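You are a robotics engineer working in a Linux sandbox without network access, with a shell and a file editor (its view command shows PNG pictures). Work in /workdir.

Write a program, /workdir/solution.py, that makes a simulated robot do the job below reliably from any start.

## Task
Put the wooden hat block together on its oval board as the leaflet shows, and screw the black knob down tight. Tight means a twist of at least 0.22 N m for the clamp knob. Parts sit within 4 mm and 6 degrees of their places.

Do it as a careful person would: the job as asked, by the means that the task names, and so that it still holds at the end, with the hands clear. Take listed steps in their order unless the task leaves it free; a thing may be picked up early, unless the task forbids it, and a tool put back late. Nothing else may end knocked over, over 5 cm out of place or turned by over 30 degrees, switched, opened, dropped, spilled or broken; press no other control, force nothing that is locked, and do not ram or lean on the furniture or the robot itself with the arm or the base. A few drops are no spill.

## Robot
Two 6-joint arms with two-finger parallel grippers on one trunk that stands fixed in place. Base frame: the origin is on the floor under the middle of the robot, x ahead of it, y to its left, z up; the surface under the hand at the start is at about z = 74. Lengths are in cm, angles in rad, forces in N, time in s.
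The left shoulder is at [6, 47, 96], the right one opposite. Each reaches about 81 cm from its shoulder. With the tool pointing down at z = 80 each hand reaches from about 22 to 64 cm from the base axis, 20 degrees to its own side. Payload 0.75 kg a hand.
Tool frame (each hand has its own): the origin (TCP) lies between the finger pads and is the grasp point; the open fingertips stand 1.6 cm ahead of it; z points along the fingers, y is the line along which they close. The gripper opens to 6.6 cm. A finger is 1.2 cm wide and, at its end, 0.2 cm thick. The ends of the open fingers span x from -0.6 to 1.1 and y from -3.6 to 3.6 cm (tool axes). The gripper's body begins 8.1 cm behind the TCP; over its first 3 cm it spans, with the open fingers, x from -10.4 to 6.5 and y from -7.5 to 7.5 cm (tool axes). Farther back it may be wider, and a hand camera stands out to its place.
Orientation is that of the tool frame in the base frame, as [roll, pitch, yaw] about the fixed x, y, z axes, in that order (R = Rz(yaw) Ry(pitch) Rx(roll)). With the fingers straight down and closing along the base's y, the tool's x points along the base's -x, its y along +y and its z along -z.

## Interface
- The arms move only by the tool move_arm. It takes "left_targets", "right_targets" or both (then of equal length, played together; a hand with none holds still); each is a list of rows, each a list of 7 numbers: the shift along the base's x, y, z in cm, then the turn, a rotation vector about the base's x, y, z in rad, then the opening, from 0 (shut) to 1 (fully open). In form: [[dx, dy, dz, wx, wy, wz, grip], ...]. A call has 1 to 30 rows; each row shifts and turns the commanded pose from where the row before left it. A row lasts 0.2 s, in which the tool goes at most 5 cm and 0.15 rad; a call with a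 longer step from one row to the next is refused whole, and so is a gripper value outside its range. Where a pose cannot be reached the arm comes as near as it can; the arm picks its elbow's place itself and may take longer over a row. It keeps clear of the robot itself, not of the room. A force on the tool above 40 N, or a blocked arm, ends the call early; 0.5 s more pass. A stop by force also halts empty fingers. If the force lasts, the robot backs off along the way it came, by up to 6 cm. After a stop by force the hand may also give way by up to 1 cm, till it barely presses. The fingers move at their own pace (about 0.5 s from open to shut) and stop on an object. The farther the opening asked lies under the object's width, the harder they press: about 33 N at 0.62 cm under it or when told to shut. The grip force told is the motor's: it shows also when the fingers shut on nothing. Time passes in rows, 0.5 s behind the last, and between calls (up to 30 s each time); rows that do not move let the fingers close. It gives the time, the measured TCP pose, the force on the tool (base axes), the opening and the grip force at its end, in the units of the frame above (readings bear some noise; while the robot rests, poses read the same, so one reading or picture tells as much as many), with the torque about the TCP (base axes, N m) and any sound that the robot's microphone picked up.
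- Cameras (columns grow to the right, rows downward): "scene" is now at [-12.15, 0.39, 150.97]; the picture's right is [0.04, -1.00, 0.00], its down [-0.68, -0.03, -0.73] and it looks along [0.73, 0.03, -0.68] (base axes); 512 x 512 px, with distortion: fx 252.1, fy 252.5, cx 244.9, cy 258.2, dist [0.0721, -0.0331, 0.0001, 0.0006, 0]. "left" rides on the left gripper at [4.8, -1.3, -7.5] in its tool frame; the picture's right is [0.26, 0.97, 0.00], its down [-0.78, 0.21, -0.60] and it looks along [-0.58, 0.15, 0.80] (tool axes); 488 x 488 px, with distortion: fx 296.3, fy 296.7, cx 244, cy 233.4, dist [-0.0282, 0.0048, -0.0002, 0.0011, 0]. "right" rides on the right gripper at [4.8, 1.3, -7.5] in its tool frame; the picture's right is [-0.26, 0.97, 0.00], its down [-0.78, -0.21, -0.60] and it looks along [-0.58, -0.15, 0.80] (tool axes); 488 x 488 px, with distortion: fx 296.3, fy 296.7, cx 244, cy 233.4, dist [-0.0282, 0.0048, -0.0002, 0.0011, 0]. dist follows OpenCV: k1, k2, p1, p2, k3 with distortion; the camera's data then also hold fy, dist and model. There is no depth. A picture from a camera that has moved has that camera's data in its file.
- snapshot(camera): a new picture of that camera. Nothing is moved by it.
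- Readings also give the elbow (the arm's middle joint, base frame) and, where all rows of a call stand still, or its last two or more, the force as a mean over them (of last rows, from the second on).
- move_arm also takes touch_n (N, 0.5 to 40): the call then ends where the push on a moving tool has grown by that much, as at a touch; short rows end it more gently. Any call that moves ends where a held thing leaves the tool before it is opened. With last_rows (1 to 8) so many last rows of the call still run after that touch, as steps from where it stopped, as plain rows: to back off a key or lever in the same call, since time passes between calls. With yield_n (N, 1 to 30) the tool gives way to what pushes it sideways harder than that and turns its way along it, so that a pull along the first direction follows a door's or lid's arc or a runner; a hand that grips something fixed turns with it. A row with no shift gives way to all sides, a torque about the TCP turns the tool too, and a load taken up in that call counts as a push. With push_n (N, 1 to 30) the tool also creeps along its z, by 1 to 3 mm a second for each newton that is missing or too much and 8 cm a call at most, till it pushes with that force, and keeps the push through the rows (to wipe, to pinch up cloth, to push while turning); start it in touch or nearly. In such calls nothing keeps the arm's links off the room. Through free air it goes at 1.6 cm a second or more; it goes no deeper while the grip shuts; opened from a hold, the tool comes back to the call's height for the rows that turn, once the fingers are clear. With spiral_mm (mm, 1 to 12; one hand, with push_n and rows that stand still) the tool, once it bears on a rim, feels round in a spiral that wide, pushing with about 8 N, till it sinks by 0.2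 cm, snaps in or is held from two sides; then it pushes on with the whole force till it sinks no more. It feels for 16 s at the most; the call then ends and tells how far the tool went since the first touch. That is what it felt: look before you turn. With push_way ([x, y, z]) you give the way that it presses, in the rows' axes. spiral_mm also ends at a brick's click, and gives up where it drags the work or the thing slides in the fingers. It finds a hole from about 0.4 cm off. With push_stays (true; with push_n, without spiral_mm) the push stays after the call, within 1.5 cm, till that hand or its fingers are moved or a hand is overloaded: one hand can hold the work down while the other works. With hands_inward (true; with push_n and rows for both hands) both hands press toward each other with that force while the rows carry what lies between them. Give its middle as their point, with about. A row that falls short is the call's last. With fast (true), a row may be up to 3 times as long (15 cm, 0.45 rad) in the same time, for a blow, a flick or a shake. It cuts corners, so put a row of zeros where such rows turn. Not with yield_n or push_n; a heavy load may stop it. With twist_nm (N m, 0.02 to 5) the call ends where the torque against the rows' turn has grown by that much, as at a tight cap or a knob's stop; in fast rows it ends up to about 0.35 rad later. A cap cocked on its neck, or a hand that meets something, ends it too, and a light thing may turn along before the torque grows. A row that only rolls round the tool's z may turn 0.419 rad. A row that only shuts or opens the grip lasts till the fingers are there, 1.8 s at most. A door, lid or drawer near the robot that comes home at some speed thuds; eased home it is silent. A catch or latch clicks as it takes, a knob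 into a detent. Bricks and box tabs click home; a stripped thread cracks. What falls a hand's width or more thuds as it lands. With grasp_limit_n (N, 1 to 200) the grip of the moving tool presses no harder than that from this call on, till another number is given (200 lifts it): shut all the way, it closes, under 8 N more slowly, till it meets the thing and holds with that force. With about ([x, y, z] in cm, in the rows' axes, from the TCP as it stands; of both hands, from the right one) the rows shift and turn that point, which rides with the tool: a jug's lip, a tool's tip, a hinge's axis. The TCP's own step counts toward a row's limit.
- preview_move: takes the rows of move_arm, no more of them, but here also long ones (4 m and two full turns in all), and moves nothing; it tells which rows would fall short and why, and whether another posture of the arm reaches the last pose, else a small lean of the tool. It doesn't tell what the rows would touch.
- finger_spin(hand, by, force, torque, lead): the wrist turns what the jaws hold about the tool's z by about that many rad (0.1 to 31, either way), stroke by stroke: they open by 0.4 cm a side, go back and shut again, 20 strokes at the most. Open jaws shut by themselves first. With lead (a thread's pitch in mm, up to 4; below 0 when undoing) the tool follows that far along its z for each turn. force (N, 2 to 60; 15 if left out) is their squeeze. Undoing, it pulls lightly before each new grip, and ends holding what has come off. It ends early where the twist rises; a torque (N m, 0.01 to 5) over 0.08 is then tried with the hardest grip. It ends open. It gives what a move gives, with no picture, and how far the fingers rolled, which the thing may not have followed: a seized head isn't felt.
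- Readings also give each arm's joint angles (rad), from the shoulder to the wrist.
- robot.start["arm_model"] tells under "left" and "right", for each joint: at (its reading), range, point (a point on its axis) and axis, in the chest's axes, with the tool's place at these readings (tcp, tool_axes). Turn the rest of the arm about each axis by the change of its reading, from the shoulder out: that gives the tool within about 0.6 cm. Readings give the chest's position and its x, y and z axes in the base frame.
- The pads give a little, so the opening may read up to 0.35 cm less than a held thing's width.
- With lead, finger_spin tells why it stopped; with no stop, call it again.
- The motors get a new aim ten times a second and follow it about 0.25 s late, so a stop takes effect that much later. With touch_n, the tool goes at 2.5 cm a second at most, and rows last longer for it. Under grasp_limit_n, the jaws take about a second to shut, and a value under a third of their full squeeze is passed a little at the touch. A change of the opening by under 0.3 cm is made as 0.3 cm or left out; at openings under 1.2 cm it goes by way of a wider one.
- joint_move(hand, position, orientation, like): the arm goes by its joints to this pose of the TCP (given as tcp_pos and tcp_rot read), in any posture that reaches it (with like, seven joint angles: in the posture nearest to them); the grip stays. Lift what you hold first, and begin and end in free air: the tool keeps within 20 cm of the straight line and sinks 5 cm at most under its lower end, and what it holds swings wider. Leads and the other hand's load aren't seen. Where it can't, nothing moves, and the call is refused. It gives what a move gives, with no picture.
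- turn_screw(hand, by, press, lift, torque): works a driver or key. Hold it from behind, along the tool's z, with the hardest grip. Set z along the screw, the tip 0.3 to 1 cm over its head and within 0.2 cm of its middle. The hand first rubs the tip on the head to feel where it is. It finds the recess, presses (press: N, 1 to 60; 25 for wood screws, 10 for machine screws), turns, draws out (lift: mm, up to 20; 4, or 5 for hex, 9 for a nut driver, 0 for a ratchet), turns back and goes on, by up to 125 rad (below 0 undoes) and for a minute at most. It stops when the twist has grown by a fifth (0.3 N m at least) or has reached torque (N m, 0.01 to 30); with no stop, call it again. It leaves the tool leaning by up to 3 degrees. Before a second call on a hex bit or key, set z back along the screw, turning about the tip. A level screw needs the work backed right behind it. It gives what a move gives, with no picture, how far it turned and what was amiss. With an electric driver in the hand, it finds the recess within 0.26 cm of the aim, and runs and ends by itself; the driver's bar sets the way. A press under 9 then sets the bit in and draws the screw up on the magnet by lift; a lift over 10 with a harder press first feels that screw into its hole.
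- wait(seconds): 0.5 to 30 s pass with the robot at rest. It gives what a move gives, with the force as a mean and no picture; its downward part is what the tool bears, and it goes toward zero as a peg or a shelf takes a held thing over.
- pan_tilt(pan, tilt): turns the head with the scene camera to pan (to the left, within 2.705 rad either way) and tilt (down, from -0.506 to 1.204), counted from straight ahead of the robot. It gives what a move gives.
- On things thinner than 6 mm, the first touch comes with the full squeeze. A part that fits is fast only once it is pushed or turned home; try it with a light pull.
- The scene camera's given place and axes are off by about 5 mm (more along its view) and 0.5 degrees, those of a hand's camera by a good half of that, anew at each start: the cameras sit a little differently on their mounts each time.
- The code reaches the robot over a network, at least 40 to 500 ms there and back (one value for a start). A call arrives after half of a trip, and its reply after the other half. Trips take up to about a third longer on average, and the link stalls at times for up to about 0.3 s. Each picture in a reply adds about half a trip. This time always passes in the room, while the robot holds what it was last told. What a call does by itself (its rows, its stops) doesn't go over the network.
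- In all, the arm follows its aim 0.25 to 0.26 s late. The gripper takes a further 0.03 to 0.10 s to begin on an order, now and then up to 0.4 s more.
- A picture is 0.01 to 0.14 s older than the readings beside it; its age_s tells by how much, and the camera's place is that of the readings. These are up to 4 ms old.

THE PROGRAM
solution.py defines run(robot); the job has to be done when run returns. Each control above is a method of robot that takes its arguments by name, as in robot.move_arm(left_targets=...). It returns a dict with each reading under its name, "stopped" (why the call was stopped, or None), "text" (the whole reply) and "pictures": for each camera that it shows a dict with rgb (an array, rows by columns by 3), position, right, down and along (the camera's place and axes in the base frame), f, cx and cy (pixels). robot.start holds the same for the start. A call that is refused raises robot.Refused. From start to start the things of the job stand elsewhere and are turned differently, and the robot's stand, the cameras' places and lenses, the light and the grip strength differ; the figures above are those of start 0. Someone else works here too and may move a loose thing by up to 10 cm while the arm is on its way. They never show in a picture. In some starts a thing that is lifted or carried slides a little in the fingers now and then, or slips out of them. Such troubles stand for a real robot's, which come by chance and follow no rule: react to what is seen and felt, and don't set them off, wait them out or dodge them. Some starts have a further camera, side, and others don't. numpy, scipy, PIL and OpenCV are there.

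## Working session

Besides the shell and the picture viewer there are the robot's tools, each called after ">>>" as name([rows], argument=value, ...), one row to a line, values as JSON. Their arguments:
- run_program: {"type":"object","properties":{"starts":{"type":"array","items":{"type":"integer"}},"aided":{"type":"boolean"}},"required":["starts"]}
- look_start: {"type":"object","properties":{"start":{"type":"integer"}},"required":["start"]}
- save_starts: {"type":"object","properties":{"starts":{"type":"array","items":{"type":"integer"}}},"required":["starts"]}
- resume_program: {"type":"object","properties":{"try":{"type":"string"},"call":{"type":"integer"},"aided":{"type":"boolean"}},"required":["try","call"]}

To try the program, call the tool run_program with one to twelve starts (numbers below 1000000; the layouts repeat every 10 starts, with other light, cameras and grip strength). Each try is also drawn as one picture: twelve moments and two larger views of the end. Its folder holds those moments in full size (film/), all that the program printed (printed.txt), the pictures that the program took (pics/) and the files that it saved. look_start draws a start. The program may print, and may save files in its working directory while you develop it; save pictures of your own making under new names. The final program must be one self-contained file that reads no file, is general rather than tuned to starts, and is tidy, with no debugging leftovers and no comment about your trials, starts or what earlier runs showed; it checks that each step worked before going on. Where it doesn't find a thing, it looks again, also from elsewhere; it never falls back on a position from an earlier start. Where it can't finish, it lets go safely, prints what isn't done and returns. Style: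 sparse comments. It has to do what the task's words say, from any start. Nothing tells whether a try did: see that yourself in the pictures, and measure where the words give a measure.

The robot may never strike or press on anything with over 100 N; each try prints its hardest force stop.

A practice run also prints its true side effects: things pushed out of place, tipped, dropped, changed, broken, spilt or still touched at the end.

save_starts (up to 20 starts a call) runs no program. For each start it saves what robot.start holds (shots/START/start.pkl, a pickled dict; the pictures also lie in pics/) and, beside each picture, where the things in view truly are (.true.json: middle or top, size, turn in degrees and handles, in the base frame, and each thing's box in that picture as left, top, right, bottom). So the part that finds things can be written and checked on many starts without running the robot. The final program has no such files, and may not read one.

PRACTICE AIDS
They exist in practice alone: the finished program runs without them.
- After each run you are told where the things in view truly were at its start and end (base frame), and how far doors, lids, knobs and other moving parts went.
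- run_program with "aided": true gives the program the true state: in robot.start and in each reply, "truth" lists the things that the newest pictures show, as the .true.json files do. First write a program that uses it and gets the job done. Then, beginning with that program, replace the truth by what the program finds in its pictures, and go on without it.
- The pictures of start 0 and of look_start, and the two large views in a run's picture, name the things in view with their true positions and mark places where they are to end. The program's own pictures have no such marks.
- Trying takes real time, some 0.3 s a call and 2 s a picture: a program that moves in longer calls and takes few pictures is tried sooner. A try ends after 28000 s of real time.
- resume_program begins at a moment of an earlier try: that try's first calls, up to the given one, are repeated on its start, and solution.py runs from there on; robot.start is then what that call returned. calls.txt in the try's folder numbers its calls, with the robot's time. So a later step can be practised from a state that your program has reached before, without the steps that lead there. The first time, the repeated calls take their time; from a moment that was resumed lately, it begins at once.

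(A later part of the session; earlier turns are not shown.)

```bash
cd /workdir; cat dev/src/3_motion.py
```

```text
# ---------------------------------------------------------------- room to move

class Terrain:
    """Height map of what stands on the table, grown sideways by every margin up to 7 cm."""

    CELL, CORNER, SIZE = 0.25, np.array([-5.0, -100.0]), np.array([460, 800])

    def __init__(self, things):
        top = np.full(self.SIZE, TABLE, np.float32)
        for shape, T in things:
            for planes, V, _, _ in shape.solids:
                cells = self.cells(apply(T, V))
                (i0, j0), (i1, j1) = cells.min(0), cells.max(0) + 1
                xy = np.stack(np.mgrid[i0:i1, j0:j1], -1) * self.CELL + self.CORNER
                n = planes[:, :3] @ T[:3, :3].T
                room = n @ T[:3, 3] - planes[:, 3] - xy @ n[:, :2].T
                z = (room[..., n[:, 2] > 0.2] / n[n[:, 2] > 0.2, 2]).min(-1)
                steep = (n[:, 2] > 1e-3) & (n[:, 2] <= 0.2)
                z = np.minimum(z, ((room[..., steep] + 0.05) / n[steep, 2]).min(-1, initial=np.inf))
                within = np.all(room - z[..., None] * n[:, 2] > -0.08, -1)
                top[i0:i1, j0:j1] = np.maximum(top[i0:i1, j0:j1], np.where(within, z, TABLE))
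        for shoulder in SHOULDERS.values():
            cv2.circle(top, tuple(map(int, self.cells(shoulder)[::-1])), int(8 / self.CELL), 98.0, -1)
        grown = [top]
        for k in range(28):
            grown.append(cv2.dilate(grown[-1], cv2.getStructuringElement((cv2.MORPH_RECT, cv2.MORPH_CROSS)[k % 2], (3, 3))))
        self.grown = np.array(grown)

    def cells(self, P):
        return np.clip(np.round((P[..., :2] - self.CORNER) / self.CELL).astype(int), 0, self.SIZE - 1)

    def shortfall(self, P, margins, wider=0.0):
        """By how much each set of points has to rise to keep its margins."""
        cells = self.cells(P)
        k = np.minimum(np.round((margins + wider) / self.CELL).astype(int), len(self.grown) - 1)
        return (self.grown[k, cells[..., 0], cells[..., 1]] + margins - P[..., 2]).max(-1)


def hand_points(opening):
    """Points of the fingers and the hand in the tool frame, each with the margin that it has to keep."""
    rings, points = np.array(FINGER)[::-1], []
    for z in np.r_[1.6:-4:-0.7, -4.6:-8.2:-1.1]:
        x0, x1, thickness = (np.interp(z, rings[:, 0], rings[:, k]) for k in (1, 2, 3))
        inner = (1.6 - z) * 0.097
        xy = grid((x0, inner), (x1, thickness), 0.9)
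        xy = xy[np.isin(xy[:, 0], (x0, x1)) | np.isin(xy[:, 1], (inner, thickness))] + (0, opening / 2)
        points += [level(level(xy * (1, s), z), 0.15 + 0.06 * (1.6 - z)) for s in (1, -1)]
    for lo, hi in (((-2.7, -7.5, -11), (3.2, 7.5, -8.1)), ((-10.4, -2.5, -14), (-4, 2.5, -8.1)),
                   ((3.5, -3, -11), (6.5, 3, -7.2))):
        points.append(level(grid(lo, hi, 2.2), 1.25))
    points.append(level([(0, 0, -14), (0, 0, -17), (0, 0, -20), (0, 0, -22)], 4.5))
    points = np.vstack(points)
    return points[:, :3], points[:, 3]


def headroom(terrain, hand, T, opening, wider=0.0):
    """By how much the hand and forearm at these poses have to rise to be clear."""
    points, margins = hand_points(opening)
    pan, pitch, elbow = backward(hand, T)[:, :3].T
    forearm = (about(2, pan) @ about(1, pitch + elbow))[:, None, :, 2]
    wrist = apply(T, -UP[None] * WRIST)
    P = np.concatenate([apply(T, points), wrist - forearm * np.array([5, 10, 15, 20])[:, None]], 1)
    return terrain.shortfall(P, np.r_[margins, [4.0] * 4], wider)


def sweeps(start, goal):
    """Ways from one tool pose to another that keep a load level: either way round, straight or bowed."""
    change, line = goal[:3, :3] @ start[:3, :3].T, goal[:3, 3] - start[:3, 3]
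    yaw = np.arctan2(change[1, 0] - change[0, 1], change[0, 0] + change[1, 1])
    tilt = Rotation.from_matrix(about(2, -yaw) @ change).as_rotvec()
    for turn in (yaw, yaw - np.copysign(2 * np.pi, yaw)):
        for bow in (0, 7, -7, 14, -14, 24, -24):
            t = np.linspace(0, 1, int(max(norm(line) + 2 * abs(bow), 15 * (abs(turn) + norm(tilt))) / 1.5) + 3)[:, None]
            R = about(2, turn * t[:, 0]) @ Rotation.from_rotvec(t * tilt).as_matrix() @ start[:3, :3]
            yield frame(R, start[:3, 3] + t * line + bow * np.sin(np.pi * t) * unit(np.cross(line, UP)))


def strides(T):
    """The length of each step along poses, with turns counted at 22 cm a rad."""
    turn = Rotation.from_matrix(T[1:, :3, :3] @ T[:-1, :3, :3].swapaxes(1, 2)).magnitude()
    return np.maximum(norm(np.diff(T[:, :3, 3], axis=0)), 22 * turn) + 1e-6


class Arm:
    """Drives one arm. Its aim is in joint readings; the command leads the aim by friction and a learnt lag."""

    FRICTION = np.array([0.003, 0.013, 0.004, 0.003, 0.004, 0.003])
    BACK_OFF = np.array([0.022, 0.07, 0.042, 0.04, 0.049, 0.042])
    APPROACH = np.array([0.5, 1, 1, 0.78, 0.58, 0.42, 0.3, 0.21, 0.14, 0.08, 0.035, 0, 0])[:, None]

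    def __init__(self, job, hand):
        self.job, self.hand, self.load = job, hand, None
        self.opening, self.lag, self.sense = 6.6, np.zeros(6), np.zeros(6)
        self.command = frame(DOWN, np.add(job.robot.start[hand + "_tcp_pos"], 0.3 * UP))
        self.aim = backward(hand, self.command)

    @property
    def q(self):
        return self.job.belief.joints[self.hand]

    @property
    def width(self):
        return self.job.reply[self.hand + "_grip_width"]

    def pose(self, q=None):
        belief = copy.copy(self.job.belief)
        belief.joints = {self.hand: self.q if q is None else q}
        return belief.pose(self.hand)

    def solve(self, T):
        return self.job.belief.solve(self.hand, T)

    def learn(self, share):
        self.lag = np.clip(self.lag + share * (self.aim - self.q), -0.06, 0.06)

    def play(self, path, halting=False, **options):
        """Runs through joint readings, a row each. Gives the reason if the robot stopped early."""
        calls, effort = [[]], 0
        for q in path:
            # Hoisting a load far out reads as a large force, unless it is done in short calls.
            hoisting = self.load and q[1] > 0.7 and q[1] - self.aim[1] < -0.004 and kind_of(self.load) in HEAVY
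            self.sense = np.clip(self.sense + (q - self.aim) / 0.003, -1, 1)
            goal = forward(self.hand, q + self.lag + self.FRICTION * self.sense)[0]
            step = gap(goal, self.command)
            n = int(np.ceil(max(norm(step[:3]) / 4.8, norm(step[3:]) / 0.145, 1)))
            for _ in range(n):
                effort += 1 if halting or hoisting else 0
                if len(calls[-1]) == 30 or effort > 2:
                    calls, effort = calls + [[]], min(effort, 1)
                calls[-1].append([*map(float, step / n), float(np.clip(self.opening / 6.6, 0, 1))])
            self.command, self.aim = goal, q
        for rows in calls:
            reply = self.job.call("move_arm", **{self.hand + "_targets": rows}, **options)
            stop = reply["stopped"] or ("a row fell short" if "short by" in reply["text"] else None)
            if stop:
                self.resync()
            if self.load and self.width < self.job.spans[self.load] - 1.0:
                raise Trouble(f"the {TITLES[kind_of(self.load)]} left the fingers")
            if stop:
                return stop

    def resync(self):
        """After a stop the robot's command is its measured pose."""
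        self.aim, self.sense, self.command = self.q, np.zeros(6), forward(self.hand, self.q)[0]

    def paced(self, T, speed):
        """Joint readings along poses at so many cm a row, easing in and out, and slower at full stretch."""
        q = self.solve(T)
        along = np.r_[0, np.cumsum(strides(T) * (1 + speed * ramp(q[1:, 2] - CRANK, 0.6, 0.4)))]
        rows = int(np.ceil(along[-1] / speed)) + 1
        weights = np.minimum(np.minimum(np.arange(rows) + 1, rows - np.arange(rows)), 2)
        at = np.cumsum(weights) / weights.sum() * along[-1]
        return list(np.stack([np.interp(at, along, joint) for joint in q.T], 1))

    def line(self, start, goal):
        step = gap(goal, start)
        return np.array([nudge(start, step * t) for t in np.linspace(0, 1, 12)])

    def glide(self, goals, speed=1.0, **options):
        """Goes straight to a pose, or through several."""
        poses, path = [self.pose(self.aim), *np.reshape(goals, (-1, 4, 4))], []
        if not np.isfinite(strain(self.solve(np.array(poses[1:])), 0)).all():
            raise Trouble(f"the {self.hand} arm does not reach")
        for start, goal in zip(poses, poses[1:]):
            path += self.paced(self.line(start, goal), speed) + [self.solve(goal)]
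        return self.play(path, **options)

    def wrist(self, T):
        return T[..., :3, 3] - T[..., :3, 2] * WRIST - SHOULDERS[self.hand] - self.job.belief.offsets[self.hand][6:9]

    def drawn_in(self, T, reach=57.8):
        """Poses shifted toward the shoulder till the wrist is within this reach."""
        wrist = self.wrist(T)
        excess = (norm(wrist[..., :2]) - np.sqrt(np.maximum(reach ** 2 - wrist[..., 2] ** 2, 1))).clip(0)
        return shifted(T, -unit(wrist * (1, 1, 0)) * excess[..., None])

    def rise(self, height, speed=1.5):
        """Goes up by this much, and makes up for the weight of a load."""
        self.aim = self.q
        goal = self.drawn_in(shifted(self.pose(), height * UP), max(59.3, norm(self.wrist(self.pose()))))
        for _ in range(4):
            if not self.glide(goal, speed):
                if goal[2, 3] - self.pose()[2, 3] < 0.7:
                    break
                self.learn(0.8)

    def need(self, terrain, poses):
        """By how much each pose on a way has to rise for the hand and its load to pass."""
        need = headroom(terrain, self.hand, poses, max(self.width, self.opening), 1.25) + 1.3
        if self.load:
            skin = apply(poses @ self.job.belief.local[self.load], SHAPES[kind_of(self.load)].skin)
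            need = np.maximum(need, terrain.shortfall(skin, np.zeros(skin.shape[1]), 1.75) + 2.0)
        return need

    def way_to(self, goal):
        """The lowest clear way to a pose, apart from its first and last climb."""
        job, start, best = self.job, self.pose(self.aim), (np.inf, None)
        terrain = job.terrain(self.load)
        by_joints = np.array([self.pose(q) for q in np.linspace(self.aim, self.solve(goal), 40)])
        for poses in [*sweeps(start, goal), by_joints]:
            poses = self.drawn_in(poses)
            along = np.r_[0, np.cumsum(strides(poses))]
            for _ in range(3):
                lift = (self.need(terrain, poses) - 1.2 * (np.abs(along[:, None] - along) - 2).clip(0)).max(1).clip(0)
                lifted = shifted(poses, lift[:, None] * UP)
                poses = self.drawn_in(lifted)
                if np.abs(poses - lifted).max() < 0.3:
                    break
            q = self.solve(poses)
            if np.isfinite(strain(q, 0)[1:]).all() and np.abs(np.diff(q, axis=0)).max() < 0.45:
                cost = strides(np.array([start, *poses, goal])).sum()
                if self.load:
                    carried = poses @ job.belief.local[self.load]
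                    risk = (0.15 * (carried[:, 2, 3] - TABLE) + 20 * (1 - carried[:, 2, 2])
                            + 3 * ~job.on_table(carried[:, :2, 3], 3))
                    cost += risk[1:] @ strides(poses)
                if cost < best[0]:
                    best = cost, poses
        if best[1] is None:
            raise Trouble(f"the {self.hand} arm has no clear way")
        return best[1]

    def travel(self, goal):
        for pace in (1, 0.7, 0.5, 0.4):
            start, poses, path = self.pose(self.aim), self.way_to(goal), []
            if norm(poses[0, :3, 3] - start[:3, 3]) > 0.2:
                path += self.paced(self.line(start, poses[0]), 2.0 * pace)
            path += self.paced(poses, (2.6 if self.load else 3.6) * pace)
            if norm(poses[-1, :3, 3] - goal[:3, 3]) > 0.2:
                path += [path[-1]] + self.paced(self.line(poses[-1], goal), 1.8 * pace)
            if not self.play(path + [self.solve(goal)], halting=pace < 1):
                return
        raise Trouble(f"the {self.hand} arm is held up on its way")

    def settle(self, goal, tolerance, tries=3):
        """Comes to a pose from just above, so that every joint's friction acts as in the descent to follow."""
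        q = self.solve(goal)
        if not np.isfinite(strain(q, 0)):
            raise Trouble(f"the {self.hand} arm does not reach")
        way = np.where(self.solve(shifted(goal, -UP)) - q > -0.002, 1, -1)
        way[1] = 1
        for _ in range(tries):
            if self.play(q - way * self.BACK_OFF * self.APPROACH):
                continue
            miss = gap(goal, self.pose())
            if norm(miss[:2]) + 6 * abs(miss[5]) < tolerance and abs(miss[2]) < 0.3 and norm(miss[3:5]) < 0.02:
                break
            self.learn(0.8)

    def grip(self, opening, **options):
        self.opening = opening
        self.play([self.aim] * 3, **options)


# ---------------------------------------------------------------- ways to hold the parts

def pinches(kind):
    """Where a part can be pinched: point, closing direction, width and cost, in its own frame."""
    across = (0, 1, 0)
    if kind in BRIMS:
        brim = BRIMS[kind]
        a, b = np.mean([brim["outer"], brim["inner"]], 0)
        return [((*(oval(a, b, brim["middle"] + t)[0] - brim["origin"]), 1.05),
                 unit(level(oval(b, a, brim["middle"] + t), 0)[0]), 4.7, 9 * t * t)
                for t in np.linspace(-0.5, 0.5, 11) * brim["spans"][0] / 0.88]
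    if kind == "side":
        return [((x, 0.12 + 0.02 * x * x, 6.1), across, 5.15 - 0.045 * x * x, 0.3 * x * x) for x in (-2, -1, 0, 1, 2)]
    if kind == "end":
        return [((-0.3, 0, 7.3), across, 4.8, 1.0), ((-0.05, 0, 6.3), (1, 0, 0), 5.25, 0)]
    if kind == "centre":
        return [((x, 0, 7.2), across, 4.8, 0.3 * x * x) for x in (-1.5, 0, 1.5)]
    if kind == "bar":
        return [((x, 0, 1.2), across, 4.7, 0.3 * x * x) for x in (-1.5, 0, 1.5)]
    return [((0, 0, 1.05), (np.cos(t), np.sin(t), 0), 3.6, 0) for t in np.arange(6) * np.pi / 6]


def far_pinches(kind):
    """Askew pinches near an edge, good only for fetching a part that stands at the end of the arm's reach."""
    if kind not in ("end", "centre"):
        return []
    return [(point + along * np.cross(UP, axis), about(2, skew) @ axis, width / np.cos(skew), 4 + 30 * skew ** 2)
            for point, axis, width, _ in pinches(kind) for along in (-1.2, 1.2) for skew in (-0.33, -0.17, 0, 0.17, 0.33)]


def grasps_of(kind):
    """Tool poses in a part's frame, leaning about the closing direction; widths; costs; which may seat it."""
    poses, widths, costs, square = [], [], [], []
    for n, (point, axis, width, cost) in enumerate(pinches(kind) + far_pinches(kind)):
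        far = n >= len(pinches(kind))
        leans = np.radians([lean for lean in range(-65, 66, 5) if not far or abs(lean) > 30])
        for y in np.multiply.outer((1, -1), axis):
            R = np.c_[np.cross(UP, y), y, -UP] @ about(1, leans)
            unseen = np.sum((SHAPES[kind].core - point)[:2] * R[:, :2, 0], 1).clip(0)
            poses += list(frame(R, point - R @ PINCH))
            widths += [width] * len(R)
            costs += list(cost + 0.2 * unseen)
            square += [not far] * len(R)
    return np.array(poses), np.array(widths), np.array(costs), np.array(square)


GRASPS = {kind: grasps_of(kind) for kind in SEATS}

# How far above its place a part comes free, and from how high it may be let go.
ENTRY = dict(long=1.6, short=2.2, side=2.2, end=9.2, centre=11.9, bar=3.5, knob=1.5)
LET_GO = dict(long=0, short=0, side=0, end=2.8, centre=2.8, bar=0.5, knob=0)


def rate(belief, terrain, hand, T, openings, lift, let_go=0.0):
    """The cost of each tool pose and of the way up from it, and how high it has to stay to be clear."""
    cost = np.where((T[:, 2, 2] < -0.3) & (np.abs(T[:, 2, 1]) < 0.2), strain(belief.solve(hand, T)), np.inf)
    cost = np.maximum(cost, strain(belief.solve(hand, shifted(T, lift * UP)), 0.7))
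    openings, above = np.broadcast_to(np.round(np.minimum(openings, 6.6), 1), len(T)), np.zeros(len(T))
    for opening in np.unique(openings[np.isfinite(cost)]):
        k = np.isfinite(cost) & (openings == opening)
        need = np.array([headroom(terrain, hand, T[k], opening, wider) for wider in (0, 0.25, 0.75)])
        above[k] = need[0].clip(0)
        cost[k] += np.where(need[0] > let_go, np.inf, np.array([1.5, 0.7]) @ (need[1:] > above[k] + 0.1))
    lean = np.arccos(np.clip(-T[:, 2, 2], -1, 1))
    return cost + 2 * lean ** 2 + 0.8 * (-T[:, 2, 0]).clip(0) + 0.5 * above, above
```

```bash
cd /workdir; sed -n 1,300p dev/src/4_job.py
```

```text
# ---------------------------------------------------------------- the job

ON_TABLE = frame(p=TABLE * UP)
FIXED = [1e-3] * 3 + [1e-4] * 3
FREE = np.array([0.2, 0.2, 0.2, 0.03, 0.03, 0.03])
SEATED = np.array([0.15, 0.15, 0.02, 0.001, 0.001, 0.015])
# The crown's outer pieces are pressed out against the brim, to leave room for those within.
KNOB, PITCH, TURN_STEP = "knob 1", 0.125, 0.135
PRESS = dict(side=(0, -0.95, 0, 0, 0, 0), end=(0.55, 0, 0, 0, 0, 0))


class Job:
    def __init__(self, robot):
        self.robot, self.reply = robot, robot.start
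        self.belief, self.gains, self.mounts = Belief(), {}, {}
        self.seated, self.spans, self.edge = {}, {}, None
        self.arms = {hand: Arm(self, hand) for hand in HANDS}
        for hand in HANDS:
            self.belief.add_arm(hand, backward(hand, self.reading(hand)))
            self.mounts[hand] = inv(self.reading(hand)) @ Shot(robot.start["pictures"][hand], hand, self.gains).given
            tool = self.belief.pose(hand)
            self.belief.put(hand + " camera", tool @ self.mounts[hand], [0.3, 0.3, 0.4] + [0.005] * 3, hand)
            for finger in ("finger", "thumb"):
                self.belief.put(f"{finger} {hand}", tool, [0.005] * 3 + [3e-4] * 3, hand)
        self.belief.put("head", np.eye(4), FIXED)
        self.belief.put("scene camera", np.eye(4), [0.4, 0.4, 0.7] + [0.008] * 3, "head")
        self.take(robot.start)
        for hand in HANDS:
            self.sight_fingers(Shot(robot.start["pictures"][hand], hand, self.gains), hand)

    # ------------------------------------------------------------ readings and pictures

    def reading(self, hand):
        return frame(Rotation.from_euler("xyz", self.reply[hand + "_tcp_rot"]).as_matrix(), self.reply[hand + "_tcp_pos"])

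    def take(self, reply):
        self.reply = reply
        for hand, arm in self.arms.items():
            self.belief.moved(hand, backward(hand, self.reading(hand)), arm.load)
            for finger, sign in (("finger", 1), ("thumb", -1)):
                self.belief.local[f"{finger} {hand}"] = frame(p=(0, sign * arm.width / 2, 0))

    def call(self, control, **arguments):
        self.take(getattr(self.robot, control)(**arguments))
        return self.reply

    def look(self, camera):
        shot = Shot(self.robot.snapshot(camera=camera)["pictures"][camera], camera, self.gains)
        if camera in HANDS:
            self.belief.moved(camera, backward(camera, shot.given @ inv(self.mounts[camera])), self.arms[camera].load)
        else:
            self.belief.local["head"] = shot.given
        return shot

    def terrain(self, *without):
        names = [name for name in bodies(self.belief) if name not in without and self.belief.carrier[name] not in HANDS]
        return Terrain([(SHAPES[kind_of(name)], self.belief.pose(name)) for name in names])

    def on_table(self, xy, margin):
        return np.all(xy @ self.edge[:, :2].T + self.edge[:, 2] < -margin, -1)

    def observe(self, shot, names, widest=10.0):
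        """Updates the belief by those of the things that show where expected. Gives them, and those amiss."""
        names, amiss = [name for name in names if name in self.belief.local], set()
        while names:
            belief, shares = fit(self.belief, shot, names, widest)
            poor = [name for name, (share, count) in shares.items() if share < (0.55 if count > 25 else 0.4)]
            if not poor:
                self.belief = belief
                return {name for name, (_, count) in shares.items() if count > 15}, amiss
            worst = min(poor, key=lambda name: shares[name][0])
            names.remove(worst)
            if shares[worst][1] > 25:
                amiss.add(worst)
        return set(), amiss

    def trials(self, shot, name, poses, sigma, carrier=None):
        """Fits a thing from each of several poses. Gives (merit, belief) of those that hold, best first."""
        results = []
        for pose in poses:
            belief = copy.deepcopy(self.belief)
            belief.put(name, pose, sigma, carrier)
            belief, shares = fit(belief, shot, [name], 8)
            share, count = shares.get(name, (0, 0))
            if share > 0.6 and count > 15:
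                colour = looks_right(belief, shot, name)
                if colour > 0.45:
                    results.append((share + colour, belief))
        return sorted(results, key=lambda result: -result[0])

    def rests(self, name):
        return [ON_TABLE]

    def table_spots(self, name, at=None, radius=None):
        step = 1.5 if name in ("board", "leaflet", "hat") else 0.8
        spots = grid((15, -90), (100, 90), step) if at is None else disc(at, radius, step)
        return spots[self.on_table(spots, -8 if name == "hat" else 1)]

    def find_table(self, shot):
        spots = grid((10, -100), (96, 100), 1.0)
        uv = shot.pixels(apply(inv(self.belief.pose(shot.camera)), level(spots, TABLE)))
        green = np.uint8(sample(likeness(shot.image, "table"), uv[:, None], 0).reshape(201, -1) > 0.7)
        _, labels, stats, _ = cv2.connectedComponentsWithStats(cv2.morphologyEx(green, cv2.MORPH_OPEN, np.ones((5, 5))))
        if len(stats) < 2:
            raise Trouble("the table is not in sight")
        self.edge = ConvexHull(spots[labels.ravel() == 1 + stats[1:, cv2.CC_STAT_AREA].argmax()]).equations

    def gather(self, shot, names, at=None, radius=None):
        """Finds lost things in a picture, the surest first."""
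        names, offers = list(names), []
        for name in {kind_of(name): name for name in names}.values():
            spots = self.table_spots(name, at, radius)
            for _, pose in search(self.belief, shot, name, spots, self.rests(name), 8) if len(spots) else []:
                for merit, belief in self.trials(shot, name, [pose], RESTING):
                    offers.append((kind_of(name), merit - looks_right(belief, shot, name), belief.pose(name)))
        while offers and names:
            scored = []
            for kind, share, pose in offers:
                for name in [name for name in names if kind_of(name) == kind][:1]:
                    self.belief.put(name, pose, RESTING)
                    scored.append((share * looks_right(self.belief, shot, name), name, pose))
                    self.belief.forget(name)
            score, name, pose = max(scored, key=lambda offer: offer[0], default=(0, None, None))
            if score < 0.42:
                break
            self.belief.put(name, pose, RESTING)
            names.remove(name)

    def lost(self):
        return [name for name in PARTS if name not in self.belief.local]

    def survey(self):
        """Checks the whole table with the head's camera and finds what has moved."""
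        self.park()
        shot = self.look("scene")
        if self.edge is None:
            self.find_table(shot)
        for name in ("leaflet", "hat"):
            if name not in self.belief.local:
                for _, pose in search(self.belief, shot, name, self.table_spots(name), [ON_TABLE], 1):
                    self.belief.put(name, pose, RESTING)
        if "board" not in self.belief.local or "board" not in self.observe(shot, ["board", *self.seated])[0]:
            poses = [pose for _, pose in search(self.belief, shot, "board", self.table_spots("board"), [ON_TABLE], 4)]
            found = self.trials(shot, "board", poses, RESTING)
            if not found:
                raise Trouble("the board is not in sight")
            self.belief = found[0][1]
            self.belief.loosen("board", RESTING * (0.3, 0.3, 0, 0, 0, 2))
        for name in PARTS:
            if name in self.belief.local and name not in self.seated:
                found = self.trials(shot, name, [self.belief.pose(name)], RESTING * 0.5)
                if not found or looks_right(found[0][1], shot, name) < 0.55:
                    self.belief.forget(name)
                else:
                    self.belief.put(name, found[0][1].pose(name), RESTING * 0.5)
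        self.gather(shot, self.lost())

    def viewpoints(self, hand, target, distances, clearance=3.0):
        """Clear tool poses from which the hand's camera sees a point beyond the fingers, with their costs."""
        azimuth, lean, distance = np.stack(np.meshgrid(np.arange(24) * np.pi / 12, np.arange(-0.3, 0.75, 0.15), distances)).reshape(3, -1)
        R = about(2, azimuth) @ about(1, -lean) @ DOWN
        mount = self.mounts[hand]
        sight = unit(mount[:3, :3] @ (0, -0.25, 1))
        T = frame(R, target - (R @ sight) * distance[:, None] - R @ mount[:3, 3])
        cost = strain(self.belief.solve(hand, T)) + (lean - 0.2) ** 2 + 0.05 * np.abs(distance - distances[0])
        clear = np.isfinite(cost) & (headroom(self.terrain(), hand, T, 6.6, clearance) < -clearance)
        return T[clear], cost[clear]

    def view(self, hand, target, distances):
        """Takes a picture of a point from a handy pose. Gives nothing if the arm has none."""
        arm = self.arms[hand]
        T, cost = self.viewpoints(hand, target, distances)
        if len(T):
            self.work_with(hand).travel(T[np.argmin(cost + 0.7 * norm(arm.solve(T) - arm.aim))])
            return self.look(hand)

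    def calibrate(self, hand):
        """Learns the arm's offsets from pictures of the board in unlike postures."""
        arm, used, good = self.work_with(hand), [], 0
        for _ in range(7):
            T, cost = self.viewpoints(hand, self.belief.pose("board")[:3, 3], [30, 25, 36])
            if good == 4 or not len(T):
                break
            q = arm.solve(T)
            novelty = np.min([norm((q - old) * (1, 1, 1, 2, 1.5, 0.6)) for old in used], 0) if used else 0
            used.append(q[np.argmin(cost - 1.5 * novelty)])
            arm.travel(arm.pose(used[-1]))
            shot = self.look(hand)
            if good == 0:
                self.sight_fingers(shot, hand)
            good += self.sight_board(shot, 1.5 if self.belief.spread("board")[5] > 0.2 else 0.24)
        if good < 2:
            raise Trouble(f"the {hand} hand's camera does not see the board")

    def sight_fingers(self, shot, hand):
        """Finds how a hand's camera sits, from the fingers in its picture."""
        results = []
        for d in ((0, 0, 0), *np.eye(3) * 0.4, *np.eye(3) * -0.4):
            belief = copy.deepcopy(self.belief)
            belief.put(shot.camera, belief.pose(hand) @ shifted(self.mounts[hand], d), [0.3, 0.3, 0.4] + [0.005] * 3, hand)
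            belief, shares = fit(belief, shot, [f"finger {hand}", f"thumb {hand}"], 14)
            results.append((sum(share for share, _ in shares.values()), belief))
        self.belief = max(results, key=lambda result: result[0])[1]

    def sight_board(self, shot, doubt):
        """Finds the board by its rim and pins, when its turn may be off by so much."""
        believed = self.belief.pose("board")
        spots = [pose[:3, 3] for _, pose in search(self.belief, shot, "board", disc(believed[:3, 3], 6, 0.8), [ON_TABLE], 1)]
        poses = [frame(about(2, turn) @ believed[:3, :3], spot) for spot in spots for turn in grid([-doubt], [doubt], 0.08)[:, 0]]
        found = self.trials(shot, "board", poses, RESTING * (1, 1, 1, 1, 1, 0.3))
        if not found or found[0][0] < 1.5:
            return False
        self.belief.sighted("board", shot.camera, inv(found[0][1].pose(shot.camera)) @ found[0][1].pose("board"))
        return "board" in self.observe(shot, ["board"])[0]

    # ------------------------------------------------------------ arms

    def park(self, but=None):
        for hand, arm in self.arms.items():
            side = np.sign(SHOULDERS[hand][1])
            rest = frame(about(2, 0.2 * side) @ DOWN, (27, 56 * side, 108))
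            if hand != but and norm(gap(arm.pose(), rest)[:3]) > 4:
                arm.opening = 6.6
                arm.travel(rest)

    def work_with(self, hand):
        self.park(but=hand)
        return self.arms[hand]

    # ------------------------------------------------------------ planning

    def free_seats(self, kind):
        taken = [k for name, k in self.seated.items() if kind_of(name) == kind]
        return [k for k in range(len(seats_of(kind))) if k not in taken]

    def seat_pose(self, kind, k):
        return self.belief.pose("board") @ seats_of(kind)[k]

    def plan(self, name, k):
        """The cheapest way to bring a part to a seat: (cost, hand, grasp, stop), with a stop on the table if need be."""
        kind, terrain = kind_of(name), self.terrain(name)
        G, widths, own, square = GRASPS[kind]
        here, best, takes, gives = self.belief.pose(name), (np.inf, None, None, None), [], []
        for hand in HANDS:
            take = own + rate(self.belief, terrain, hand, here @ G, widths + 1.6, 2.5)[0]
            give = np.where(square, own, np.inf)
            give[square] += rate(self.belief, terrain, hand, self.seat_pose(kind, k) @ G[square], widths[square] + 0.7,
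                                 ENTRY[kind] + 3, LET_GO[kind])[0]
            i = np.argmin(take + give)
            if take[i] + give[i] < best[0]:
                best = take[i] + give[i], hand, i, None
            takes += [(take[i], hand, i) for i in np.argsort(take)[:12:2] if np.isfinite(take[i])]
            gives += [(give[i], hand, i) for i in np.argsort(give)[:12:2] if np.isfinite(give[i])]
        if takes and gives and best[0] > min(takes)[0] + min(gives)[0] + 5:
            spots = grid((26, -70), (70, 70), 3.0)
            stops = frame(about(2, np.arange(12) * np.pi / 6)[:, None], level(spots, TABLE)).reshape(-1, 4, 4)
            skin = apply(stops, SHAPES[kind].skin[::3])
            stops = stops[self.on_table(skin[..., :2], 3).all(1) & (terrain.shortfall(skin * (1, 1, 0) + TABLE * UP, np.zeros(skin.shape[1]), 2.5) < 0.1)]
            if len(stops):
                down, up = (np.array([cost + rate(self.belief, terrain, hand, stops @ G[i], 6.6, 6)[0]
                                      for cost, hand, i in ways]) for ways in (takes, gives))
                detour = norm(stops[:, :3, 3] - here[:3, 3]) + norm(stops[:, :3, 3] - self.seat_pose(kind, k)[:3, 3])
                total = down.min(0) + up.min(0) + 0.02 * detour + 3
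                j = total.argmin()
                if total[j] < best[0]:
                    best = total[j], *takes[down[:, j].argmin()][1:], stops[j]
        return best

    def choose(self, kind):
        """The part and seat to go on with, so that the other of a pair gets a good plan too."""
        names = [name for name in PARTS if kind_of(name) == kind and name not in self.seated and name in self.belief.local]
        costs = {(name, k): self.plan(name, k)[0] for name in names for k in self.free_seats(kind)}
        if not np.isfinite(min(costs.values(), default=np.inf)):
            raise Trouble(f"no {TITLES[kind]} is in sight and within reach")
        rest = lambda pair: min([min(cost, 50) for other, cost in costs.items() if other[0] != pair[0] and other[1] != pair[1]], default=0)
        return min(costs, key=lambda pair: costs[pair] + 1.001 * rest(pair))

    # ------------------------------------------------------------ taking

    def inspect(self, shot, name):
        """Finds a loose part exactly in a hand's picture, where it is believed or near there."""
        pose = self.belief.pose(name)
        turns = np.arange(8) * np.pi / 4 if kind_of(name) == "end" else [0]
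        middle = frame(p=pose[:3, 3])
        found = self.trials(shot, name, [middle @ frame(about(2, t)) @ inv(middle) @ pose for t in turns], RESTING * 0.6)
        if not found or found[0][0] < 1.45:
            poses = search(self.belief, shot, name, self.table_spots(name, pose[:3, 3], 12), self.rests(name), 8)
            found += self.trials(shot, name, [pose for _, pose in poses], RESTING * 0.6)
        merit, belief = max(found, key=lambda result: result[0], default=(0, None))
        if merit < 1.3:
            self.belief.forget(name)
            raise Trouble(f"the {TITLES[kind_of(name)]} is not where it was")
        self.belief = belief

    def stand_off(self, hand, T):
        """A clear pose behind a grasp, from which the camera sees the place between the fingers."""
        poses = np.array([shifted(T @ frame(p=(x, 0, -back)), up * UP) for x, back, up in
                          ((3, 9, 0), (2, 7, 1), (0, 8, 1), (0, 5, 3), (0, 2, 5), (0, 0, 6))])
```

```bash
cd /workdir; sed -n 300,560p dev/src/4_job.py; cat dev/src/dbg.py; cat dev/build.py; cat dev/res.py; cat dev/pr.sh
```

```text
                          ((3, 9, 0), (2, 7, 1), (0, 8, 1), (0, 5, 3), (0, 2, 5), (0, 0, 6))])
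        good = np.isfinite(strain(self.belief.solve(hand, poses), 0.5)) & (headroom(self.terrain(), hand, poses, 6.6, 1) < -0.7)
        return poses[good.argmax() if good.any() else -1]

    def pick(self, name, k):
        """Takes a part up for a seat. Gives the arm, and the stop on the way if one is needed."""
        kind, seen_from = kind_of(name), None
        G, widths = GRASPS[kind][:2]
        for _ in range(5):
            cost, hand, i, stop = self.plan(name, k)
            if not np.isfinite(cost):
                raise Trouble(f"the {TITLES[kind]} is out of reach")
            arm = self.work_with(hand)
            if seen_from != hand:
                arm.opening = 6.6
                arm.travel(self.stand_off(hand, self.belief.pose(name) @ G[i]))
                before, seen_from = self.belief.pose(name), hand
                self.inspect(self.look(hand), name)
                if norm(gap(before, self.belief.pose(name))[:3]) > 2.5:
                    seen_from = None
                continue
            T = self.belief.pose(name) @ G[i]
            arm.opening = min(6.6, widths[i] + 1.6)
            above = headroom(self.terrain(), hand, T[None], widths[i] - 2)[0].clip(1, 4) + 0.9
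            arm.travel(shifted(T, (above + 0.6) * UP))
            arm.settle(shifted(T, above * UP), 0.2, 1)
            if name in self.observe(self.look(hand), [name])[0]:
                break
            seen_from = None
        else:
            raise Trouble(f"the {TITLES[kind]} does not keep still")
        T = self.belief.pose(name) @ G[i]
        if norm(gap(T, arm.pose())[:2]) > 0.2:
            arm.settle(shifted(T, above * UP), 0.2)
        arm.glide(T, 0.6)
        if norm(gap(T, arm.pose())[:3]) > 0.7:
            raise Trouble(f"the fingers met something at the {TITLES[kind]}")
        arm.grip(0)
        if abs(arm.width + 0.15 - widths[i]) > 0.6:
            raise Trouble(f"the grasp of the {TITLES[kind]} failed")
        arm.load, self.spans[name] = name, widths[i]
        slip = gap(inv(arm.pose()) @ self.belief.pose(name) @ G[i], np.eye(4)) * (1, 0, 1, 0, 1, 0)
        self.belief.put(name, arm.pose() @ nudge(np.eye(4), slip) @ inv(G[i]), FREE, hand)
        arm.rise(2.5, 1.0)
        self.watch(arm)
        return arm, stop

    def watch(self, arm):
        """Measures how the load sits in the fingers, together with the board if that shows."""
        name, shot = arm.load, self.look(arm.hand)
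        self.belief.loosen(name, FREE * 0.5)
        self.belief.loosen("board", RESTING * 0.04)
        for other in self.seated:
            self.belief.loosen(other, SEATED * (0.3 if kind_of(other) in HEAVY else 0.05))
        seen, amiss = self.observe(shot, [name, "board", *self.seated])
        if name not in seen:
            tool, held = arm.pose(), self.belief.local[name]
            pivot = frame(p=PINCH)
            poses = [tool @ pivot @ frame(about(1, pitch), (x, 0, z)) @ inv(pivot) @ held
                     for pitch in (0, -0.15, 0.15, -0.35, 0.35) for x, z in ((0, 0), (0, 0.6), (0.7, 0), (-0.7, 0), (0, -0.6))]
            poses += [tool @ held @ frame(about(2, turn)) for turn in (-0.33, -0.17, 0.17, 0.33)]
            found = self.trials(shot, name, poses, FREE * (2, 0.5, 2, 1, 3, 1), arm.hand)
            if not found:
                raise Trouble(f"the {TITLES[kind_of(name)]} sits oddly in the fingers")
            self.belief = found[0][1]
            seen, amiss = self.observe(shot, [name, "board", *self.seated])
        return seen, amiss

    # ------------------------------------------------------------ giving

    def tool_for(self, arm, pose, above=0.0):
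        return shifted(pose, above * UP) @ inv(self.belief.local[arm.load])

    def let_go(self, arm, pose, sigma, carrier=None):
        name, arm.load = arm.load, None
        self.belief.put(name, pose, sigma, carrier)
        tool, terrain = arm.pose()[None], self.terrain()
        wide = min(6.6, self.spans[name] + 1.5)
        arm.grip(wide if headroom(terrain, arm.hand, tool, wide)[0] < 0.2 else self.spans[name] + 0.8)
        arm.rise(4.5, 1.0)

    def set_down(self, arm, pose):
        arm.travel(self.tool_for(arm, pose, 2.0))
        self.watch(arm)
        arm.settle(self.tool_for(arm, pose, 1.0), 0.3, 2)
        arm.glide(self.tool_for(arm, pose, -0.2), 0.5)
        self.let_go(arm, pose, RESTING * 0.5)

    def miss(self, name, k):
        """How far a part is from a seat, in the seat's axes."""
        return gap(inv(self.seat_pose(kind_of(name), k)) @ self.belief.pose(name), np.eye(4))

    def opening_for(self, kind, k):
        """Where a part goes in, against its seat: clear of the brim and midway between the crown's sides."""
        offset = np.array([-0.25 * (kind == "end"), 0.5 * (kind == "side"), 0, 0, 0, 0])
        if kind in ("end", "centre", "bar"):
            back = inv(self.seat_pose(kind, k))
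            faces = [apply(back @ self.belief.pose(name), [(-5, 2.684, 5), (5, 2.684, 5)]) for name in ("side 1", "side 2")]
            slope, middle = np.mean([np.polyfit(face[:, 0], face[:, 1], 1) for face in faces], 0)
            offset[[1, 5]] = middle if kind == "end" else 0, slope
        return offset

    def aim_for(self, arm, k, above, aside):
        kind = kind_of(arm.load)
        return self.tool_for(arm, self.seat_pose(kind, k) @ nudge(np.eye(4), self.opening_for(kind, k) + aside), above)

    def line_up(self, arm, k, above, aside):
        """Holds the load exactly over its seat, going by pictures."""
        for _ in range(3):
            arm.settle(self.aim_for(arm, k, above, aside), 0.1)
            self.watch(arm)
            miss = self.miss(arm.load, k) - self.opening_for(kind_of(arm.load), k) - aside
            if norm(miss[:2]) + 6 * abs(miss[5]) < 0.14 and abs(miss[2] - above) < 0.4:
                break

    def enter(self, arm, k, aside, cant):
        """Starts the load into its seat: straight, or canted with one edge first to part the crown's sides."""
        entry = ENTRY[kind_of(arm.load)]
        ways = [(1.1, -0.45, 1), (-0.45, -0.45, 1), (-0.8, 0.35, 1), (-1.8, 0.1, 0)] if cant else [(1.1, 0, 0), (-1.2, 0, 0)]
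        ways = [(entry + z, aside + cant * np.array([0, y, 0, -0.14 * roll, 0, 0])) for z, y, roll in ways]
        self.line_up(arm, k, *ways[0])
        arm.glide([self.aim_for(arm, k, *way) for way in ways[1:]], 0.35)
        self.watch(arm)
        return self.miss(arm.load, k)[2] < entry - 0.6

    def lower(self, arm, k, aside):
        """Lets the load down in stages, as far as the fingers can go along. Gives whether it went."""
        name, terrain = arm.load, self.terrain(arm.load)
        home = aside + np.array(PRESS.get(kind_of(name), [0] * 6))
        low, lower = (headroom(terrain, arm.hand, self.aim_for(arm, k, 0, way)[None], self.spans[name] + gape)[0]
                      for way, gape in ((aside, 0), (home, 0.7)))
        low, top = max(low, 0.5), self.miss(name, k)[2]
        for height in np.linspace(top, low, int(np.ceil(max(top - low - 0.3, 0) / 2.5)) + 1)[1:]:
            arm.glide(self.aim_for(arm, k, height, aside), 0.7)
            if self.miss(name, k)[2] > height + 1.1:
                return False
        if low < 1.5:
            arm.glide([self.aim_for(arm, k, above, home) for above in (low, lower if lower > 0.3 else -0.3)], 0.4)
        self.watch(arm)
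        return self.miss(name, k)[2] < max(low, lower) + (0.8 if kind_of(name) in ("end", "centre") else 0)

    def insert(self, arm, k):
        name = arm.load
        kind = kind_of(name)
        arm.travel(self.aim_for(arm, k, ENTRY[kind] + 2.0, 0))
        self.watch(arm)
        attempts = [(0, 0, 0), (0, 0, 0), (1, 0, 0), (-1, 0, 0), (0, 1, 0), (0, -1, 0)]
        if kind == "end":
            attempts = [(0, 0, 0), (0, 0, 0), (0, 0, 1), (0, 0, -1), (0, 0, 0)]
        for x, y, cant in getattr(self, "attempts", attempts):
            aside = np.array([0.12 * x, 0.12 * y, 0, 0, 0, 0])
            if self.enter(arm, k, aside, cant) and self.lower(arm, k, aside):
                break
            arm.rise(max(1.0, ENTRY[kind] + 1.5 - self.miss(name, k)[2]), 0.8)
            self.watch(arm)
        else:
            raise Trouble(f"the {TITLES[kind]} does not go in")
        miss = self.miss(name, k) * (1, 1, 0, 0, 0, 1)
        self.let_go(arm, self.seat_pose(kind, k) @ nudge(np.eye(4), miss), SEATED, "board")
        self.seated[name] = k
        self.observe(self.look(arm.hand), ["board", *self.seated])

    # ------------------------------------------------------------ the knob

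    def stroke(self):
        """The hand and the longest clockwise run of grips on the knob, in the frame of its seat."""
        seat, terrain, best = self.seat_pose("knob", 0), self.terrain(KNOB), (-np.inf, None, None)
        for hand in HANDS:
            for lean in np.radians(np.arange(-30, 31, 3)):
                R = about(2, -TURN_STEP * np.arange(96)) @ DOWN @ about(1, lean)
                grips = frame(R, 0.65 * UP - R @ PINCH)
                q = self.belief.solve(hand, shifted(seat @ grips, UP))
                good = (strain(q) < 1.0) & (headroom(terrain, hand, shifted(seat @ grips, 0.4 * UP), 5.6) < 0)
                cuts = np.nonzero(~good[1:] | ~good[:-1] | (np.abs(np.diff(q, axis=0)).max(1) > 0.3))[0] + 1
                run = max(np.split(np.arange(96), cuts), key=len)[:41]
                merit = np.log(len(run)) - 1.5 * abs(lean) - 0.5 * strain(q[run]).mean()
                if len(run) > 5 and merit > best[0]:
                    best = merit, hand, grips[run]
        if best[1] is None:
            raise Trouble("no hand can turn the knob")
        return best[1:]

    def tighten(self):
        """Screws the knob down, stroke by stroke."""
        hand, grips = self.stroke()
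        arm, firm = self.work_with(hand), 0
        poses = lambda above: shifted(self.seat_pose("knob", 0) @ grips, (self.miss(KNOB, 0)[2].clip(0) + above) * UP)
        arm.opening = 5.6
        arm.travel(poses(2.5)[0])
        for _ in range(int(60 / (len(grips) * TURN_STEP)) + 4):
            self.belief.loosen(KNOB, (0, 0, 0.08, 0, 0, 0))
            self.belief.loosen("board", RESTING * 0.1)
            if KNOB not in self.observe(self.look(hand), ["board", *self.seated])[0]:
                raise Trouble("the knob is not on the rod")
            _p(_tr('knob'), _tr('bar'), 'est %.2f' % self.miss(KNOB, 0)[2])
            arm.settle(poses(1.7)[0], 0.25, 2)
            arm.glide(poses(0)[0], 0.7)
            arm.grip(0)
            if abs(arm.width - 3.5) > 0.4:
                raise Trouble("the grasp of the knob failed")
            path, rows = arm.solve(poses(-0.1)), 10 if self.miss(KNOB, 0)[2] > 0.42 else 2 if firm == 0 else 1
            for done in range(1, len(path), rows):
                stop = arm.play(path[done:done + rows])
                twist = -self.reading(hand)[:3, 2] @ self.reply[hand + "_moment"]
                _p('turned', done, 'tw %.2f' % twist, arm.width, _f(gap(arm.pose(), arm.pose(arm.aim))))
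                if twist > 0.2:
                    self.call('wait', seconds=1); self.look(hand); _p('  later', self.reply[hand + "_moment"], _tr('knob'))
                    firm += 1
                if stop or twist > 0.5 or norm(gap(arm.pose(), arm.pose(arm.aim))[:2]) > 0.6 or (twist > 0.2 and firm % 4 == 0):
                    break
            arm.grip(5.6)
            arm.rise(2.5)
            if firm >= 8:
                return
            arm.play(arm.solve(poses(2.5)[done + rows - 1::-1]))

    def step(self, kind):
        self.survey()
        name, k = self.choose(kind)
        arm, stop = self.pick(name, k)
        if stop is None:
            self.insert(arm, k)
        else:
            self.set_down(arm, stop)

    def prepare(self):
        self.clear_view()
        self.survey()
        for hand in HANDS:
            self.calibrate(hand)

    def clear_view(self):
        """Swings both hands aside at their height, and aims the head at the table."""
        for hand, arm in self.arms.items():
            side = np.sign(SHOULDERS[hand][1])
            arm.rise(max(0, 104 - arm.pose()[2, 3]), 3)
            arm.glide(frame(about(2, 0.2 * side) @ DOWN, (27, 56 * side, 108)), 3)
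            self.call("joint_move", hand=hand, position=arm.command[:3, 3].tolist(), like=self.reply[hand + "_joint angles"],
                      orientation=Rotation.from_matrix(arm.command[:3, :3]).as_euler("xyz").tolist())
        self.call("pan_tilt", pan=0.0, tilt=0.9)


def run(robot):
    job = Job(robot)
    job.prepare()
    for kind in SEATS:
        while sum(kind_of(name) == kind for name in job.seated) < (2 if kind in PAIRS else 1):
            job.step(kind)
import pickle as _pk, os as _os, time as _tm, traceback as _tb, functools as _ft, sys as _sys
np.set_printoptions(precision=3, suppress=True, linewidth=200)
_NAMES={'block board':'board','long brim piece':'long','short brim piece':'short','crown side piece':'side','crown end piece':'end','centre block':'centre','dark crease bar':'bar','clamp knob':'knob'}
_S=dict(n=0,log=[],job=None,truth=None,t0=_tm.time(),t=0)
class _Rec:
    def __init__(s,r): s._r=r; s.start=r.start; s.Refused=r.Refused; _S['log'].append(('start',{},dict(r.start)))
    def __getattr__(s,n):
        if n.startswith('_'): raise AttributeError(n)
        def f(**k):
            _S['n']+=1
            try: r=getattr(s._r,n)(**k)
            except s.Refused as e:
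                _S['log'].append((n,k,str(e))); _p('REFUSED',n,e); raise
            _S['log'].append((n,k,dict(r))); _S['t']=r.get('time_s',_S['t'])
            if r.get('truth'): _S['truth']=r['truth']
            extra=[l[:200] for l in r['text'].split('\n') if l.strip() and not l.startswith(('left_','right_','chest','head','time')) and 'joints allow' not in l and n!='snapshot']
            extra=[l for l in extra if not l.startswith(('stops so far','stopped in'))]
            if r.get('stopped') or extra: _p('NOTE',n,(r.get('stopped') or '')[:100],extra[:4])
            return r
        return f
def _p(*a): print('%4d %6.1f'%(_S['n'],_S['t']),*a)
def _f(m): return '(%.2f %.2f %.2f | %.1f %.1f %.1f)'%(*m[:3],*np.degrees(m[3:]))
def _xy(T): return '(%.1f %.1f %.1f %.0f)'%(*T[:3,3],np.degrees(np.arctan2(T[1,0],T[0,0])))
def _wrap(cls,name,after=None,before=None):
    if not hasattr(cls,name): return
    old=getattr(cls,name)
    def new(s,*a,**k):
        if before: before(s,*a,**k)
        r=old(s,*a,**k)
        if after: after(s,r,*a,**k)
        return r
    setattr(cls,name,new)
def _keep(job,shot,tag):
    _S.setdefault('views',[]).append((_S['n'],tag,shot.camera,copy.copy(job.belief).__dict__|dict(P=job.belief.P.astype(np.float32),local=dict(job.belief.local),carrier=dict(job.belief.carrier),joints=dict(job.belief.joints),offsets={h:v.copy() for h,v in job.belief.offsets.items()}),dict(job.gains)))
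_fit=fit
def fit(belief,shot,names,widest=10.0):
    r=_fit(belief,shot,names,widest); _S['shares']=r[1]; return r
def _sh(): return ' '.join('%s:%.2f/%d'%(n.replace(' ',''),*v) for n,v in _S.get('shares',{}).items())
_wrap(Job,'observe',lambda s,r,shot,names,*a:(_keep(s,shot,'observe'),_p('  observe',shot.camera[:5],_sh(),'AMISS %s'%r[1] if r[1] else '')))
_wrap(Job,'look',lambda s,r,c:_S.update(shot=r))
_wrap(Job,'inspect',lambda s,r,shot,name:(_keep(s,shot,'inspect'),_p('  inspect',name,_xy(s.belief.pose(name)))))
def _survey(s,r,*a):
    _keep(s,_S['shot'],'survey'); _p('survey',' '.join(n.replace(' ','')+_xy(s.belief.pose(n)) for n in bodies(s.belief) if n not in s.seated and s.belief.carrier[n] is None),'LOST %s'%s.lost() if s.lost() else '')
_wrap(Job,'survey',_survey)
_wrap(Job,'calibrate',lambda s,r,h:_p('calibrated',h,s.belief.offsets[h][:9],'sd',np.sqrt(np.diag(s.belief.P))[s.belief.slot[h]][:9],'mount',_f(gap(s.belief.local[h+' camera'],s.mounts[h]))))
def _plan(s,r,name,k):
    if r[1] is None: _p('  plan',name,k,'none'); return
    G=GRASPS[kind_of(name)][0][r[2]]
    _p('  plan',name,k,'%.2f'%r[0],r[1],'at',apply(G,PINCH).round(1),'lean %.0f'%np.degrees(np.arcsin(G[2,0])),'' if r[3] is None else 'stop '+_xy(r[3]))
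_wrap(Job,'plan',_plan)
def _watch(s,r,arm):
    n=arm.load; k=min((0,1),key=lambda k:norm(s.miss(n,k)))
    _p('  held',n,'w %.2f'%arm.width,'in hand',_f(gap(s.belief.local[n],_S.get('held',s.belief.local[n]))),'slack',_f(s.belief.offsets[arm.hand][9:]),'miss',_f(s.miss(n,k)) if norm(s.miss(n,k)[:2])<5 else '')
_wrap(Job,'watch',_watch,lambda s,arm:_S.update(held=s.belief.local[arm.load].copy()))
_wrap(Arm,'settle',lambda s,r,goal,*a:_p('  settle',_S['n']-_S['n0'],_f(gap(s.pose(),goal)),'lag',(s.lag*1000).round()),lambda s,*a:_S.update(n0=_S['n']))
_wrap(Arm,'glide',lambda s,r,goal,*a,**k:_p('  glide',_f(gap(s.pose(),np.reshape(goal,(-1,4,4))[-1])),'F',s.job.reply[s.hand+'_force']))
_wrap(Arm,'rise',lambda s,r,*a:_p('  rise',_f(gap(s.pose(),s.pose(s.aim))),'lag',(s.lag*1000).round()))
_wrap(Arm,'grip',lambda s,r,o,**k:_p('  grip %.2f -> %.2f'%(o,s.width),s.job.reply[s.hand+'_grasp_force']))
_wrap(Job,'insert',lambda s,r,arm,k:_p('SEATED',' '.join(n.replace(' ','')+_f(s.miss(n,j)) for n,j in s.seated.items())))
def _checkpoint(s,*a):
    r=s.robot; s.robot=None; rep=s.reply; s.reply={k:v for k,v in rep.items() if k!='pictures'}
    arms=s.arms; s.arms={h:{k:v for k,v in a.__dict__.items() if k!='job'} for h,a in arms.items()}; b=s.belief; s.belief=b.__dict__
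    _pk.dump(s.__dict__,open('cp_%d.pkl'%_S['n'],'wb')); s.robot,s.arms,s.belief,s.reply=r,arms,b,rep; _p('CHECKPOINT',a,'real %.0f'%(_tm.time()-_S['t0']))
_wrap(Job,'step',None,_checkpoint)
def _restore(robot,blob,n):
    job=Job.__new__(Job); job.__dict__.update(_pk.loads(blob)); job.robot=robot
    b=Belief(); b.__dict__.update(job.belief); job.belief=b
    for h,d in list(job.arms.items()):
        a=Arm.__new__(Arm); a.sense=np.zeros(6); a.__dict__.update(d); a.job=job; job.arms[h]=a
    _S['n']=_S['base']=n; return job
def _tr(word):
    return [(t['foot_top_z'][0],t['yaw']) for t in (_S['truth'] or []) if word in t['name']]
_main=run
def run(robot):
    try: _main(_Rec(robot))
    except Exception: print(''.join(l for l in _tb.format_exc().splitlines(True) if 'in new' not in l and 'r=old' not in l and '^^' not in l)[-900:])
    finally:
        _p('END real %.0f cpu %.0f'%(_tm.time()-_S['t0'],_tm.process_time()))
        _pk.dump(dict(log=_S['log'],views=_S.get('views',[]),base=_S.get('base',0)),open('log.pkl','wb'))
import sys,glob
src=''.join(open(f).read() for f in sorted(glob.glob('/workdir/dev/src/[0-9]_*.py')))
open('/workdir/dev/core.py','w').write(src)
mode=sys.argv[1] if len(sys.argv)>1 else None
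if mode=='final': open('/workdir/solution.py','w').write(src)
elif mode: open('/workdir/solution.py','w').write(src+'\n\n'+open('/workdir/dev/src/dbg.py').read()+''.join('\n\n'+open(f).read() for f in sys.argv[2:]))
import sys,glob,base64,subprocess,zlib
run,n,code=sys.argv[1],int(sys.argv[2]),sys.argv[3]
d=glob.glob('/workdir/runs/'+(run if '_' in run else '%03d_*'%int(run)))[0]
blob=base64.b64encode(zlib.compress(open(f'{d}/cp_{n}.pkl','rb').read())).decode()
body=''.join('    '+l+'\n' for l in code.split('\n'))
open('/tmp/xr.py','w').write(f"import base64 as _b64, zlib as _zl\n_BLOB={blob!r}\ndef _main(robot):\n    job=_restore(robot,_zl.decompress(_b64.b64decode(_BLOB)),{n})\n{body}")
subprocess.run(['python','/workdir/dev/build.py','dbg','/tmp/xr.py']); print(d.split('/')[-1],n)
#!/bin/bash
# pr.sh RUN [from_call] [to_call]
f=$(ls -d /workdir/runs/$1 2>/dev/null || ls -d /workdir/runs/$(printf %03d $1)_*)/printed.txt
awk -v a=${2:-0} -v b=${3:-99999} '{if ($1+0>0) n=$1+0; if (n>=a && n<=b) print}' $f | grep -v "observe\|  plan\|survey\|  rise" | sed 's/slack ([^)]*)//; s/  */ /g' | cut -c1-${4:-170}
```

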